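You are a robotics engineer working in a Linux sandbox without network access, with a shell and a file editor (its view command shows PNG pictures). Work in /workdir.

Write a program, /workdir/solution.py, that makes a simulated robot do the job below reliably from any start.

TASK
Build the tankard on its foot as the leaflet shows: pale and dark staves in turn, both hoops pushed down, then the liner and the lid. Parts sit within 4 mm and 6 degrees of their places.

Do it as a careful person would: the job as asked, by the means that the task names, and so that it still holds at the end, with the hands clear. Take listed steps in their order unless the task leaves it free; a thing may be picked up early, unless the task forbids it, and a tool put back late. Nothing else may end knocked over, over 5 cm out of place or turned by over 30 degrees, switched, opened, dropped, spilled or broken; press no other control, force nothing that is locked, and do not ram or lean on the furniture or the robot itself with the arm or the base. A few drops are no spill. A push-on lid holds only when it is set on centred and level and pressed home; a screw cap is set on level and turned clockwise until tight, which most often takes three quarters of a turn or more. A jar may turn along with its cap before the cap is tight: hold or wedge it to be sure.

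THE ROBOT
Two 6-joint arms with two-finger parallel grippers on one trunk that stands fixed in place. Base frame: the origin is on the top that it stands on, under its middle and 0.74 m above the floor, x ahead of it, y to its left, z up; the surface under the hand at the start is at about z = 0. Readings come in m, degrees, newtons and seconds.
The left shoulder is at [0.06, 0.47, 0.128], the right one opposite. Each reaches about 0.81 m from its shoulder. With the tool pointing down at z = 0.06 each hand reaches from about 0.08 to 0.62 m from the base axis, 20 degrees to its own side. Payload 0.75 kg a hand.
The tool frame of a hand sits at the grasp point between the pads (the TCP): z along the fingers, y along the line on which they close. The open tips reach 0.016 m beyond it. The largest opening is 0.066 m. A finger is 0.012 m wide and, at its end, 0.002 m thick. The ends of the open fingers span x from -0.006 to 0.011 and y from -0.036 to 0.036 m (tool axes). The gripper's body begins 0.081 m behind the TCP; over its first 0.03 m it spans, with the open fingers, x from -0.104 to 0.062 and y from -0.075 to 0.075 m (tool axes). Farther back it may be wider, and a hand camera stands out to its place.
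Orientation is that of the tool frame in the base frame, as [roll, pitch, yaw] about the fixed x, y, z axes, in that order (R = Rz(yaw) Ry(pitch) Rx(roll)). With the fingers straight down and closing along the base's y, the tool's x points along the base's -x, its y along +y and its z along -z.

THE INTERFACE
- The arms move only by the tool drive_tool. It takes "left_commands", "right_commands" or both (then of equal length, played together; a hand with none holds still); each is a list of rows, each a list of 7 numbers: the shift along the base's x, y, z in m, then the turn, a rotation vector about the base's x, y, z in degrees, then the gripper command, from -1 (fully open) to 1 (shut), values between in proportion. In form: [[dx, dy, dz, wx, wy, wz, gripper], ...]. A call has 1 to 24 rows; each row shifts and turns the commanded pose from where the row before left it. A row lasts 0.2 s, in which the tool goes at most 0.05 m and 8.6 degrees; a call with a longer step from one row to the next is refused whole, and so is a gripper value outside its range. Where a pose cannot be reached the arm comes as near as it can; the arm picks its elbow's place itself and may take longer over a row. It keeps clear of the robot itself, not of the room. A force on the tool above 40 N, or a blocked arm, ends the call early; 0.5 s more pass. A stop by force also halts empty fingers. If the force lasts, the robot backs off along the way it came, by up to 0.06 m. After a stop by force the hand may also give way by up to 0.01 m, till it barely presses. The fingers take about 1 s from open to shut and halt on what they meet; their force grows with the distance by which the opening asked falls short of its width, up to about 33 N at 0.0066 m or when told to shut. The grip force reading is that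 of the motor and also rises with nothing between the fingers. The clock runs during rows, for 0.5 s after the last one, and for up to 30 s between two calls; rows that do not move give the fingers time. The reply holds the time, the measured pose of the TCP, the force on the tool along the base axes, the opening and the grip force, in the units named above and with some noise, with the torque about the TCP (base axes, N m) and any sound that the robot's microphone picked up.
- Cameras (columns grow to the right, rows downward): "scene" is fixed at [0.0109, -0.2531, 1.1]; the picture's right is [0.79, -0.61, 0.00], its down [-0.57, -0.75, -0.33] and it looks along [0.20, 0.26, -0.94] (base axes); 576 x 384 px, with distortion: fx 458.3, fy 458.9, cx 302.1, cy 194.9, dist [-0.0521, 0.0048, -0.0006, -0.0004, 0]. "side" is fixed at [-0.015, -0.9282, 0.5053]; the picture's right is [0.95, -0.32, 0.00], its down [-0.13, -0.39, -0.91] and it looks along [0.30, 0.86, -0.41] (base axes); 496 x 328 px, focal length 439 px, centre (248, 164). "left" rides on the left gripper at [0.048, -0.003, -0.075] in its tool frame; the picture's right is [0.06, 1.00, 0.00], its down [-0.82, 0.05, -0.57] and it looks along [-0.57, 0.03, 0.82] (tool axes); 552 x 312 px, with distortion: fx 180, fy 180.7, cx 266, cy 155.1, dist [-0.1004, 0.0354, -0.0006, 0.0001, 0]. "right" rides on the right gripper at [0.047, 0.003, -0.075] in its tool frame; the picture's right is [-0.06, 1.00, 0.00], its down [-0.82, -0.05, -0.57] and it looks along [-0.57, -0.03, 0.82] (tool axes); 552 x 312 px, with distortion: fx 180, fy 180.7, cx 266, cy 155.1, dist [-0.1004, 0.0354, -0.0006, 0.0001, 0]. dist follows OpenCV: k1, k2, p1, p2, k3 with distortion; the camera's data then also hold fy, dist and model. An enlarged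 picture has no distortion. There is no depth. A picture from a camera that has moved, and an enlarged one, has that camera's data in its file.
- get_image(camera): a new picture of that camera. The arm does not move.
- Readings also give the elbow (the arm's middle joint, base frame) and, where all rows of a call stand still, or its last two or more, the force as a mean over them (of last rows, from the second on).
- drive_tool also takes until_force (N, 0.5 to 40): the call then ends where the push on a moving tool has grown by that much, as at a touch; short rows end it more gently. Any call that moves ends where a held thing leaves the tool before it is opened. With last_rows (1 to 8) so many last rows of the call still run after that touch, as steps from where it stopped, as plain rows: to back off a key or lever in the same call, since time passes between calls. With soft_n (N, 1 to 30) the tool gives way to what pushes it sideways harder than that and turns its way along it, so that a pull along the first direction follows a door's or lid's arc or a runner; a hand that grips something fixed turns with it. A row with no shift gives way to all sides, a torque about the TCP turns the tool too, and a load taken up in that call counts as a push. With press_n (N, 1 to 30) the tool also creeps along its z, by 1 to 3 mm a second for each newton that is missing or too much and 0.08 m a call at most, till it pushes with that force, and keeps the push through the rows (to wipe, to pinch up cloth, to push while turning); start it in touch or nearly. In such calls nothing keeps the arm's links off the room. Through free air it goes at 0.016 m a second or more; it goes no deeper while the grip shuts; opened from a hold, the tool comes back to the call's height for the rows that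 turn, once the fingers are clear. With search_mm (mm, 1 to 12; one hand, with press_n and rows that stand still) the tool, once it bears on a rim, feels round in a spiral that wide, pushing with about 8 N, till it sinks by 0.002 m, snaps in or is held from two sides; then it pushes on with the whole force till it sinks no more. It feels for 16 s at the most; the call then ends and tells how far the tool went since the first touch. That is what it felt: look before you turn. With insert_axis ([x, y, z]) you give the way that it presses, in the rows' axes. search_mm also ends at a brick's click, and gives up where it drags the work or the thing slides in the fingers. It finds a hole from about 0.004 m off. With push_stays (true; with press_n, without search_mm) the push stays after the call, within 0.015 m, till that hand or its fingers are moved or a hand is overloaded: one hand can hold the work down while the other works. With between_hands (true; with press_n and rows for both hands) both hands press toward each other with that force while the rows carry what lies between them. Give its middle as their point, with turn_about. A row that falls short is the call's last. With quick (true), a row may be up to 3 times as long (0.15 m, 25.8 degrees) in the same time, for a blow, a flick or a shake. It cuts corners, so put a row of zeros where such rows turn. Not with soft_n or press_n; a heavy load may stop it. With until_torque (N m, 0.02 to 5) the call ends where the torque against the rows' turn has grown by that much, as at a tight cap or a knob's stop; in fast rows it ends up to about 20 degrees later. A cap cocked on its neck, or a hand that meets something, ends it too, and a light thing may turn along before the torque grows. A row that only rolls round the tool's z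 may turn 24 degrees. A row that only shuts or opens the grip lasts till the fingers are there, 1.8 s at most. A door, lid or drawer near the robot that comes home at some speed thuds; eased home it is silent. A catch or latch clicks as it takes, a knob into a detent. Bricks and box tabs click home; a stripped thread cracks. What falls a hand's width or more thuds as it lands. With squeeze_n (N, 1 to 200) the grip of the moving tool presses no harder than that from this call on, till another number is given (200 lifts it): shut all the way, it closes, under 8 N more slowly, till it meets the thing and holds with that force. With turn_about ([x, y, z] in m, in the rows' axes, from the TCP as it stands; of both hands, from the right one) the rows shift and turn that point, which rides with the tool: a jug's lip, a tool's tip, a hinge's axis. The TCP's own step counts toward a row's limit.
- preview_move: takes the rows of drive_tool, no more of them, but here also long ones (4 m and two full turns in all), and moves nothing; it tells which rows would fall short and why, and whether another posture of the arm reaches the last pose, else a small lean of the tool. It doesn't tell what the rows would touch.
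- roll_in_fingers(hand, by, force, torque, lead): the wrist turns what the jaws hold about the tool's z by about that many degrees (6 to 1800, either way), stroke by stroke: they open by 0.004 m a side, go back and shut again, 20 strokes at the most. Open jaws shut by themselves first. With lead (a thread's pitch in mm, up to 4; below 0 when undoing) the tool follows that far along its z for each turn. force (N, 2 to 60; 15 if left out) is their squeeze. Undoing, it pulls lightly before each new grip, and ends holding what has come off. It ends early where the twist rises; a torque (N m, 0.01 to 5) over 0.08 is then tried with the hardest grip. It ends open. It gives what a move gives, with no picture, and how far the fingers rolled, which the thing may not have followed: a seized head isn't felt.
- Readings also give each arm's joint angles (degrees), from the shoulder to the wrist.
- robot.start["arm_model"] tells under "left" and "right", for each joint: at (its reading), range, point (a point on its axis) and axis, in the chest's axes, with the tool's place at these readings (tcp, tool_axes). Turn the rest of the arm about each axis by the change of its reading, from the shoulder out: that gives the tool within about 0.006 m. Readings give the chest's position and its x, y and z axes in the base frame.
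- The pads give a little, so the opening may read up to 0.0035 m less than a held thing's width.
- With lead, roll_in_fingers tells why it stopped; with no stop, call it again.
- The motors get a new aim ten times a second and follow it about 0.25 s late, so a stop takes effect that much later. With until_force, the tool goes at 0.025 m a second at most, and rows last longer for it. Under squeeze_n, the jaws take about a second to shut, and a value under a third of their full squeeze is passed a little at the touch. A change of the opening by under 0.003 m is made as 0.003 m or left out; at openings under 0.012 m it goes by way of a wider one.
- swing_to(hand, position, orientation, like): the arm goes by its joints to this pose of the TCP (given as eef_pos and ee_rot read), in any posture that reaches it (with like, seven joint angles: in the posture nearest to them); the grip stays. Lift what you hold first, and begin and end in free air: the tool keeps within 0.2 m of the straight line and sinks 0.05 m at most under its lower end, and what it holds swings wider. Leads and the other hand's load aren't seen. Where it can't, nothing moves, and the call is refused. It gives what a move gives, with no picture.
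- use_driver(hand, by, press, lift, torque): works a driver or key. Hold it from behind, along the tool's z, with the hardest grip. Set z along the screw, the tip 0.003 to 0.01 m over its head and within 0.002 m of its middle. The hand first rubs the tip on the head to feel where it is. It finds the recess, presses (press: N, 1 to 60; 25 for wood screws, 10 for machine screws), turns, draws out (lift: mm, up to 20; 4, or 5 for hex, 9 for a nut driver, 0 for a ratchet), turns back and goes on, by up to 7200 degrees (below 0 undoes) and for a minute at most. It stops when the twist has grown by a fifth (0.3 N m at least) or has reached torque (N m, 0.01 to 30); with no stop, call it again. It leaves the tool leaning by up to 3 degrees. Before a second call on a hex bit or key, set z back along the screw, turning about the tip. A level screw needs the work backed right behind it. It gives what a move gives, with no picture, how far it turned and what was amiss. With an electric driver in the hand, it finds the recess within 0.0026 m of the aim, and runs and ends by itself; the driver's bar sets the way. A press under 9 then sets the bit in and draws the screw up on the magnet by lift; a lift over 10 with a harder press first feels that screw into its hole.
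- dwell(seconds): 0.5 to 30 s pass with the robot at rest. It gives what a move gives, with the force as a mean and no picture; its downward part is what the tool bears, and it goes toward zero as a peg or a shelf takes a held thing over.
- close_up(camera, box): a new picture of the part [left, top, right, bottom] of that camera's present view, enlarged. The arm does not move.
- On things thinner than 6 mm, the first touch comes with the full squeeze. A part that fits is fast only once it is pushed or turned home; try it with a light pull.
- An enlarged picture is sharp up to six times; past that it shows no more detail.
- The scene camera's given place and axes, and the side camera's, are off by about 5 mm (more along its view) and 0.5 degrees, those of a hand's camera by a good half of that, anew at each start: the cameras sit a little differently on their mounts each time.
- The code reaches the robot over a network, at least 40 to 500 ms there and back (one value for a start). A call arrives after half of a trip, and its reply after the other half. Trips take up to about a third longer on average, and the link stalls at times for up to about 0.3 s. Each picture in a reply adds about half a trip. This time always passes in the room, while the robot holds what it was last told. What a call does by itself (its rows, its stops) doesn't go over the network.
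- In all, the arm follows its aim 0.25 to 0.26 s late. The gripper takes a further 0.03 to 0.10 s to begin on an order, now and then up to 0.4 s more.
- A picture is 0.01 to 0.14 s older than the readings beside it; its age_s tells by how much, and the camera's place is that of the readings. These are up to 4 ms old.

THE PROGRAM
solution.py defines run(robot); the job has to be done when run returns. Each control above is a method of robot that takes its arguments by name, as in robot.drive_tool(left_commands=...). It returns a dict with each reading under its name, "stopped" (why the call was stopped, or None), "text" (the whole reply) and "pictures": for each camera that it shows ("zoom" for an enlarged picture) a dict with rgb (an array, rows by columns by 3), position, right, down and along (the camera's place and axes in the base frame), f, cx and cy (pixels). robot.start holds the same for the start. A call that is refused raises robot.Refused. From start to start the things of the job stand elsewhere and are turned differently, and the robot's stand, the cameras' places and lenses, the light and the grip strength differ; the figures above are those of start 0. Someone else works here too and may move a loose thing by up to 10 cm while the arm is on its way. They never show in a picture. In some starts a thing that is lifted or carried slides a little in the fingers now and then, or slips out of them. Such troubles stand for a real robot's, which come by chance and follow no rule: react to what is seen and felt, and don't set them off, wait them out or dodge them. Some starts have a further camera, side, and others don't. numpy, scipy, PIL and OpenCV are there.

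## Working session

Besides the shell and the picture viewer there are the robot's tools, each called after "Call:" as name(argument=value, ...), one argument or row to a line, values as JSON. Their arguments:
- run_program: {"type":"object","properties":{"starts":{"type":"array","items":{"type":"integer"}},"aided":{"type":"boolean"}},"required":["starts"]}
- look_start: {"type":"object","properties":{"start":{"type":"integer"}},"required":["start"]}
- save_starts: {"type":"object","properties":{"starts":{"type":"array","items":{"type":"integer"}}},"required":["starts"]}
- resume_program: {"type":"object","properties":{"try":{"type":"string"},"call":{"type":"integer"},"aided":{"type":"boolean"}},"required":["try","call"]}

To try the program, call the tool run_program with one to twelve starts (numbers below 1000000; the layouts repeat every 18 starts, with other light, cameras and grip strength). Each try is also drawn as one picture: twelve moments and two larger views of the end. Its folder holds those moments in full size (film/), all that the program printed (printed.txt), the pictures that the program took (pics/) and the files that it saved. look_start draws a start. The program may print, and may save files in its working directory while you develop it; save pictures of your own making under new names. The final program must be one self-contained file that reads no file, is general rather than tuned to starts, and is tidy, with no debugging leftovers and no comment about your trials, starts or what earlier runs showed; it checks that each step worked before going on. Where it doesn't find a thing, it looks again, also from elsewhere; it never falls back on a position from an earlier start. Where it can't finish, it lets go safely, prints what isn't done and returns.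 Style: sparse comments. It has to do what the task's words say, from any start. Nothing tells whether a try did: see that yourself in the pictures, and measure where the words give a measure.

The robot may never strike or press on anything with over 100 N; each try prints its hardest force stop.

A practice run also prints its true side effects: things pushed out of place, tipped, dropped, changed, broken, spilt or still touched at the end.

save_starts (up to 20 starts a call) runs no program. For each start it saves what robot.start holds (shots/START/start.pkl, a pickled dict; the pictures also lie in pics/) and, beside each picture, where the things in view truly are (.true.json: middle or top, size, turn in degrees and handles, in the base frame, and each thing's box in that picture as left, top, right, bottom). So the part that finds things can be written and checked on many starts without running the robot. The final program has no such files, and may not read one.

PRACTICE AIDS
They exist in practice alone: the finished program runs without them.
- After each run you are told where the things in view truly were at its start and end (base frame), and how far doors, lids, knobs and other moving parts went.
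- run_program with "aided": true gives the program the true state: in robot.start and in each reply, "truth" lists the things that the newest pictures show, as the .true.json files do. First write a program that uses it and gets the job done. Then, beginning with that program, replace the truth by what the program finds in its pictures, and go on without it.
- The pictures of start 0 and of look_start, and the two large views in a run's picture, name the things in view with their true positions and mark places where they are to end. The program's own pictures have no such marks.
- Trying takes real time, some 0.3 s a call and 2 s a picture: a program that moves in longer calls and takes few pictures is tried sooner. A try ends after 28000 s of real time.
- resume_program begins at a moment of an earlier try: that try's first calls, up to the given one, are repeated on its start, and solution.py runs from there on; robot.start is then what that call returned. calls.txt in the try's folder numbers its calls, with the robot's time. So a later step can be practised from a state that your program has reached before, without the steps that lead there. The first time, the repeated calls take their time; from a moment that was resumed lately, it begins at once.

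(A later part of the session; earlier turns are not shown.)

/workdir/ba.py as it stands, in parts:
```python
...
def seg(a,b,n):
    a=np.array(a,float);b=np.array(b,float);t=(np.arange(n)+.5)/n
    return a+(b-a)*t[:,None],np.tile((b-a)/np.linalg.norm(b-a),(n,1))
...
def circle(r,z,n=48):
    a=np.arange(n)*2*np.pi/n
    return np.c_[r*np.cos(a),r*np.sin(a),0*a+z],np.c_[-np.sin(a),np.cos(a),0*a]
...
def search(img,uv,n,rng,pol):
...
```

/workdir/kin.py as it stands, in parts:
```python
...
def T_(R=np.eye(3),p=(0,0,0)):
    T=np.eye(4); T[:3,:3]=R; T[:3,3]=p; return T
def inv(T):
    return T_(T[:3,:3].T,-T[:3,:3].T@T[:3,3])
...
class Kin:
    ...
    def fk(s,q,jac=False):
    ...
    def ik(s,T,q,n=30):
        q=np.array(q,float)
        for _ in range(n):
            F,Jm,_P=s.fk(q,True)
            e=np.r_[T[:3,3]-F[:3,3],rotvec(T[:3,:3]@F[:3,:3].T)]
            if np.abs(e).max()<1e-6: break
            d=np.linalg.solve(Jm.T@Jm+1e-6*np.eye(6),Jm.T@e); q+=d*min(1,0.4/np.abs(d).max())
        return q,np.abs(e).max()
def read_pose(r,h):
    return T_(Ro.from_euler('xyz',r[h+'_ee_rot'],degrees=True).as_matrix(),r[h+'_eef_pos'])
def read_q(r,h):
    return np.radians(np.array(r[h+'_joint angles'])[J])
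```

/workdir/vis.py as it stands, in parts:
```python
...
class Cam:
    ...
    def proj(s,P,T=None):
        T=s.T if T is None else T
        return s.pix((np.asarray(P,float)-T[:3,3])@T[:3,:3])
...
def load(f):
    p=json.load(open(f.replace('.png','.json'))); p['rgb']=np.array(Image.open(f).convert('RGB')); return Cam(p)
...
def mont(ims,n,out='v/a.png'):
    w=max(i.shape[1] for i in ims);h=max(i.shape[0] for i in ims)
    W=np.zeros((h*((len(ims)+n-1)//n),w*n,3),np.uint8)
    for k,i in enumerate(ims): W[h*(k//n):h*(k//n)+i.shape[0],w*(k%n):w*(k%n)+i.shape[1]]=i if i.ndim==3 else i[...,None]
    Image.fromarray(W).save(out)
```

View /workdir/v/a.png

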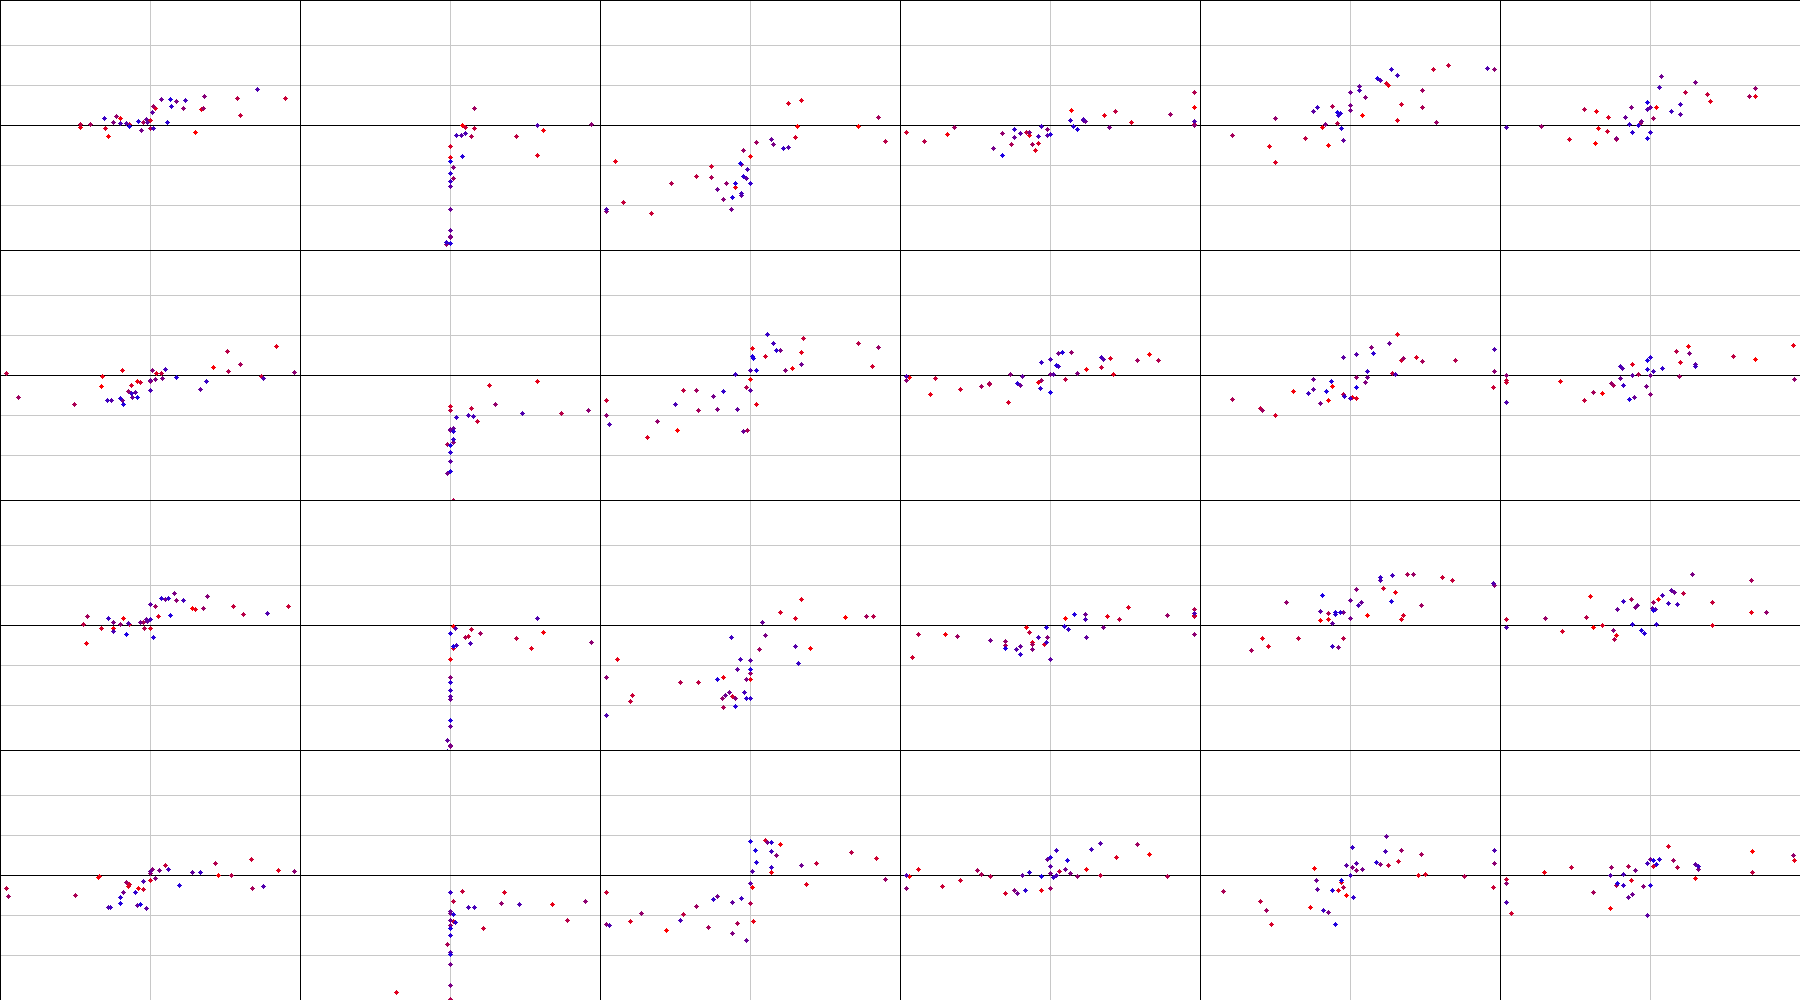

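View /workdir/v/b.png

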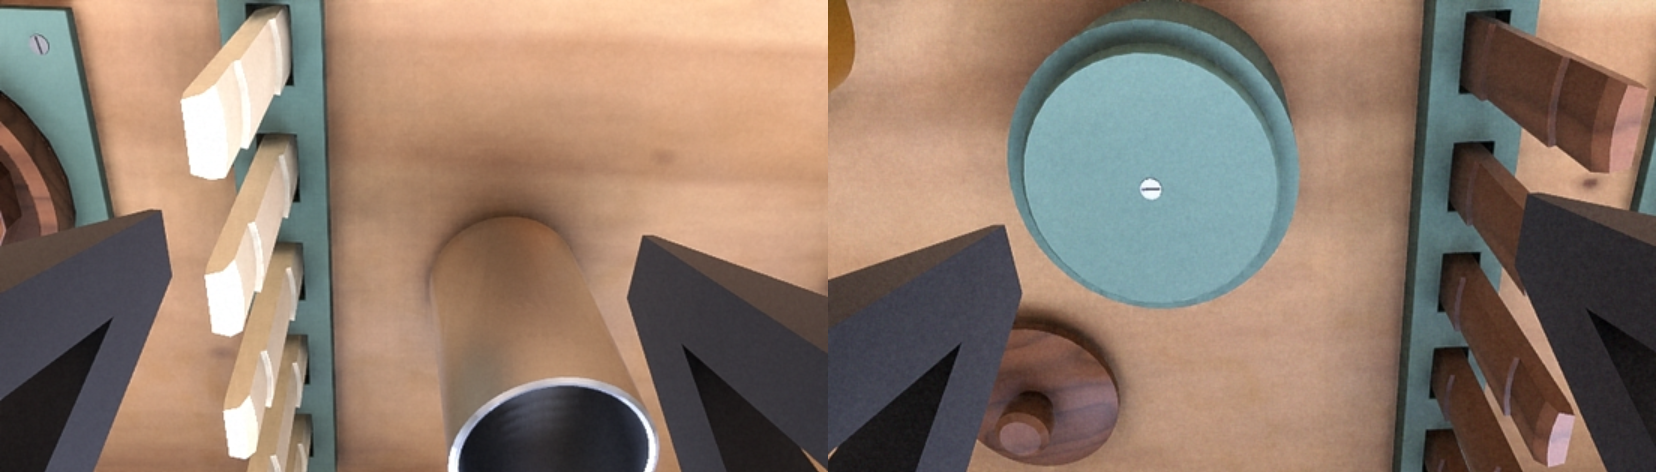

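```bash
cd /workdir; cat > fing.py <<'EOF'
from vis import *
from ba import seg,search
from scipy.optimize import least_squares
np.set_printoptions(precision=2,suppress=True,linewidth=200)
def fmodel(g,w=.033):
    xn,xf,sc,sa,th=g; o=[]
    for s in (1,-1):
        a=seg([xn,s*w,.016],[xf,s*w,.016],6); c=seg([xf-sc*.002,s*w,.014],[xf-sc*.022,s*w,-.006],8); d=seg([xn+.001,s*(w+th+sa*.002),.014],[xn+.009,s*(w+th+sa*.018),-.002],8)
        o+=[(a[0],a[1]*s),(c[0],c[1]*s),(d[0],-d[1]*s)]
    return np.vstack([x[0] for x in o]),np.vstack([x[1] for x in o])
V=[]
for s in range(18):
    st=pickle.load(open(f'shots/{s}/start.pkl','rb'))
    for h in ('left','right'):
        c=Cam(st['pictures'][h]); V.append((c,inv(read_pose(st,h))@c.T))
g=np.array([.006,-.006,.2,.35,.002]); D=np.zeros((len(V),3))
def sh(X,d): return T_(X[:3,:3],X[:3,3]+d)
for it,rng in enumerate((12,10,8,5,3,3,2)):
    P,t=fmodel(g); M=[]
    for (c,X),d in zip(V,D):
        T=sh(X,d); uv=c.proj(P,T); e=c.proj(P+1e-4*t,T)-uv; e/=np.linalg.norm(e,axis=1)[:,None]; n=np.c_[-e[:,1],e[:,0]]
        o,ok=search(c.rgb[...,0].astype(np.float32),uv,n,rng,np.ones(len(P))); M.append((uv+o[:,None]*n,n,ok))
    def f(x):
        P=fmodel(np.r_[x[:4]*[1e-3,1e-3,.1,.1],.002])[0]; r=[]
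        for i,((c,X),(U,n,ok)) in enumerate(zip(V,M)):
            e=((c.proj(P,sh(X,x[4+3*i:][:3]*1e-3))-U)*n).sum(1)*ok/max(.3,rng/5); r.append(np.sign(e)*np.sqrt(np.log1p(e*e)))
        return np.r_[np.concatenate(r),x[4:]/10]
    s=least_squares(f,np.r_[g[:4]/[1e-3,1e-3,.1,.1],D.ravel()*1e3],max_nfev=15); g[:4]=s.x[:4]*[1e-3,1e-3,.1,.1]; D=s.x[4:].reshape(-1,3)*1e-3
    print(g*[1e3,1e3,1,1,1e3],np.median(np.abs(s.fun)),'mean',D.mean(0)*1e3,'std',D.std(0)*1e3)
print('start16 right',D[33]*1e3); print('true mounts',np.array([X[:3,3] for c,X in V]+D)[::2].mean(0)*1e3,np.array([X[:3,3] for c,X in V]+D)[1::2].mean(0)*1e3,np.array([X[:3,3] for c,X in V]+D)[1::2].std(0)*1e3)
ims=[]
for i in (0,7,16,33):
    c,X=V[i]; im=cv2.resize(c.rgb,None,fx=4,fy=4,interpolation=cv2.INTER_CUBIC)
    for u in c.proj(fmodel(g)[0],sh(X,D[i])): cv2.circle(im,tuple(np.round((u+.5)*4-.5).astype(int).tolist()),1,(255,255,0),-1)
    ims.append(im[420:720,620:1500])
mont(ims,2)
EOF
python3 fing.py
```

```text
[ 8.24 -1.46  0.17  4.28  2.  ] 0.16658562178774003 mean [-0.    0.16  0.42] std [2.53 1.86 3.39]
[ 4.31 -1.52  0.17 -1.35  2.  ] 0.07891759383560046 mean [-0.    0.16 -0.53] std [2.33 1.92 3.84]
[ 5.55 -1.52  0.17 -2.61  2.  ] 0.0887373040140697 mean [ 0.    0.16 -0.46] std [2.23 1.93 3.95]
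[ 6.12 -1.49  0.17 -3.91  2.  ] 0.06622554027482065 mean [ 0.    0.15 -0.4 ] std [2.22 1.93 3.92]
[ 5.78 -1.48  0.17 -3.06  2.  ] 0.07233759314857378 mean [-0.    0.15 -0.31] std [2.22 1.93 3.82]
[ 6.42 -1.48  0.17 -4.48  2.  ] 0.06569225580302948 mean [ 0.    0.14 -0.32] std [2.23 1.93 3.8 ]
[ 6.73 -1.49  0.17 -5.73  2.  ] 0.06873295007505645 mean [-0.    0.15 -0.29] std [2.25 1.93 3.77]
start16 right [-1.12  0.47 -5.01]
true mounts [ 47.86  -2.6  -76.17] [ 47.43   2.88 -75.28] [1.71 1.87 2.66]
```

View /workdir/v/a.png

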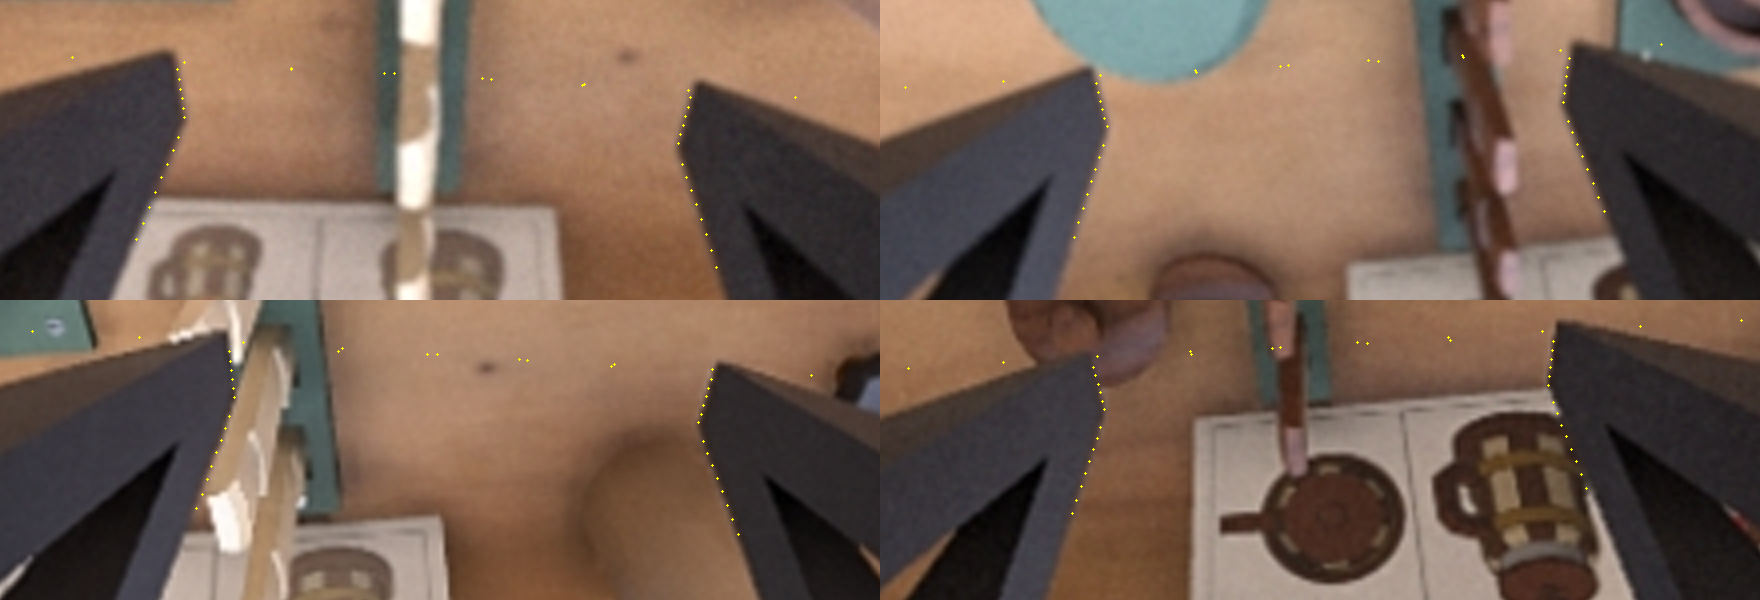

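```bash
cd /workdir; sed -i 's/g=np.array(\[.006,-.006,.2,.35,.002\])/g=np.array([.0085,-.0015,.17,.8,.002])/; s/d=seg(\[xn+.001,s\*(w+th+sa\*.002),.014\],\[xn+.009,s\*(w+th+sa\*.018),-.002\],8)/d=seg([xn,s*(w+th+sa*.001),.015],[xn,s*(w+th+sa*.014),.002],8)/; s/(12,10,8,5,3,3,2)/(8,6,5,3,3,2,2)/' fing.py; python3 fing.py
```

```text
[ 8.47 -1.4   0.17  1.08  2.  ] 0.10109584723088885 mean [ 0.    0.27 -0.19] std [2.04 1.79 3.67]
[ 8.5  -1.4   0.17  1.18  2.  ] 0.1086060903837063 mean [ 0.    0.28 -0.23] std [2.24 1.85 3.49]
[ 8.51 -1.4   0.17  1.18  2.  ] 0.12393898123440013 mean [ 0.    0.28 -0.21] std [2.25 1.85 3.47]
[ 8.51 -1.4   0.17  1.18  2.  ] 0.17115397174319996 mean [ 0.    0.28 -0.19] std [2.24 1.85 3.47]
[ 8.51 -1.4   0.17  1.18  2.  ] 0.17694781661119188 mean [ 0.    0.28 -0.19] std [2.25 1.85 3.47]
[ 8.52 -1.39  0.17  1.17  2.  ] 0.20448882583232708 mean [ 0.    0.28 -0.21] std [2.23 1.85 3.47]
[ 8.51 -1.4   0.17  1.18  2.  ] 0.1991071608398691 mean [ 0.    0.28 -0.19] std [2.24 1.85 3.49]
start16 right [-1.46  0.38 -5.11]
true mounts [ 47.71  -2.41 -75.69] [ 47.58   2.95 -75.57] [1.83 1.85 2.6 ]
```

View /workdir/v/a.png

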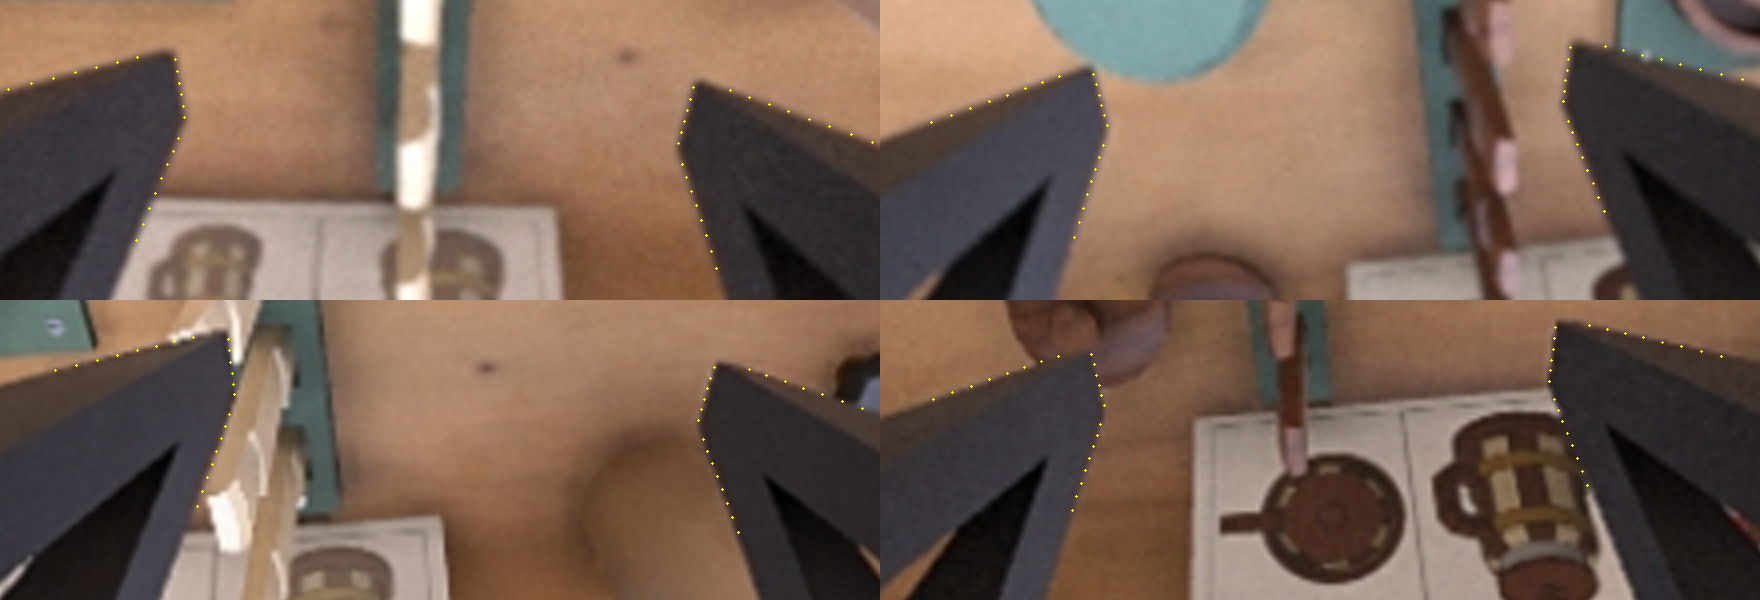

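```bash
cd /workdir; cat > fr2.py <<'EOF'
from vis import *
np.set_printoptions(precision=3,suppress=True,linewidth=200)
for run,s in (('006_start1',1),('006_start16',16)):
    out,am=pickle.load(open(f'runs/{run}/fric.pkl','rb')); st=pickle.load(open(f'shots/{s}/start.pkl','rb'))
    for h in ('left','right'):
        k=Kin(st,h); qc=np.array([o[0][h] for o in out]); q=np.array([k.ik(read_pose(o[2],h),read_q(o[2],h))[0] for o in out])
        tau=np.array([k.fk(qq,True)[1].T@np.r_[o[2][h+'_contact_force'],o[2][h+'_moment']] for qq,o in zip(q,out)]); lag=np.degrees(qc-q)
        R=[np.polyfit(tau[:,j],lag[:,j],1) for j in range(6)]
        print(run,h,'deg/Nm',np.array(R)[:,0],'centre',np.array(R)[:,1],'res',np.array([np.std(lag[:,j]-np.polyval(R[j],tau[:,j])) for j in range(6)]),'tau range',np.abs(tau).max(0))
        if s==1 and h=='left': print(np.c_[np.degrees(qc[20:32,0]),np.degrees(q[20:32,0]),lag[20:32,0],tau[20:32,0],np.degrees(qc[20:32,4]),np.degrees(q[20:32,4]),lag[20:32,4],tau[20:32,4]])
EOF
python3 fr2.py
```

```text
006_start1 left deg/Nm [-0.119 -0.317 -0.124 -0.223  0.041 -2.737] centre [ 0.117 -0.725 -0.462 -0.07   0.23   0.122] res [0.143 0.627 0.217 0.141 0.291 0.173] tau range [0.882 2.462 4.155 0.547 2.686 0.082]
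[[ 53.606  53.357   0.249   0.184 105.088 104.332   0.756   1.996]
 [ 55.552  55.183   0.369   0.288 105.242 104.93    0.312   1.582]
 [ 54.036  54.055  -0.019   0.097 104.112 104.07    0.042  -0.001]
 [ 55.192  54.885   0.307  -0.882 104.344 104.003   0.341  -1.948]
 [ 54.536  54.674  -0.138   0.319 104.278 104.136   0.143  -0.679]
 [ 55.319  54.989   0.33   -0.536 104.501 104.159   0.342   0.687]
 [ 54.974  54.875   0.099   0.098 104.878 104.379   0.499  -1.604]
 [ 54.837  54.843  -0.006   0.329 104.006 104.095  -0.089   0.775]
 [ 55.061  54.91    0.151  -0.127 103.165 103.034   0.131   0.705]
 [ 54.113  54.09    0.022   0.211 104.551 104.01    0.541  -0.015]
 [ 58.139  57.707   0.432   0.377 109.31  108.553   0.757   1.946]
 [ 56.724  56.775  -0.051   0.674 109.334 108.908   0.426   0.498]]
006_start1 right deg/Nm [-0.145 -0.24  -0.103 -0.329 -0.007 -2.105] centre [-0.073 -1.036 -0.083  0.03  -0.041  0.015] res [0.16  0.58  0.23  0.154 0.245 0.158] tau range [1.187 2.41  4.133 0.464 2.791 0.099]
006_start16 left deg/Nm [-0.337 -0.341 -0.126 -0.338  0.04  -2.101] centre [ 0.137 -0.781 -0.473 -0.118  0.207  0.156] res [0.112 0.664 0.244 0.144 0.284 0.188] tau range [0.674 2.553 4.381 0.503 2.962 0.078]
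006_start16 right deg/Nm [-0.247 -0.218 -0.104 -0.124 -0.004 -1.878] centre [-0.125 -0.935 -0.141  0.038 -0.037  0.003] res [0.153 0.576 0.266 0.159 0.29  0.194] tau range [0.821 2.236 4.081 0.512 2.837 0.084]
```

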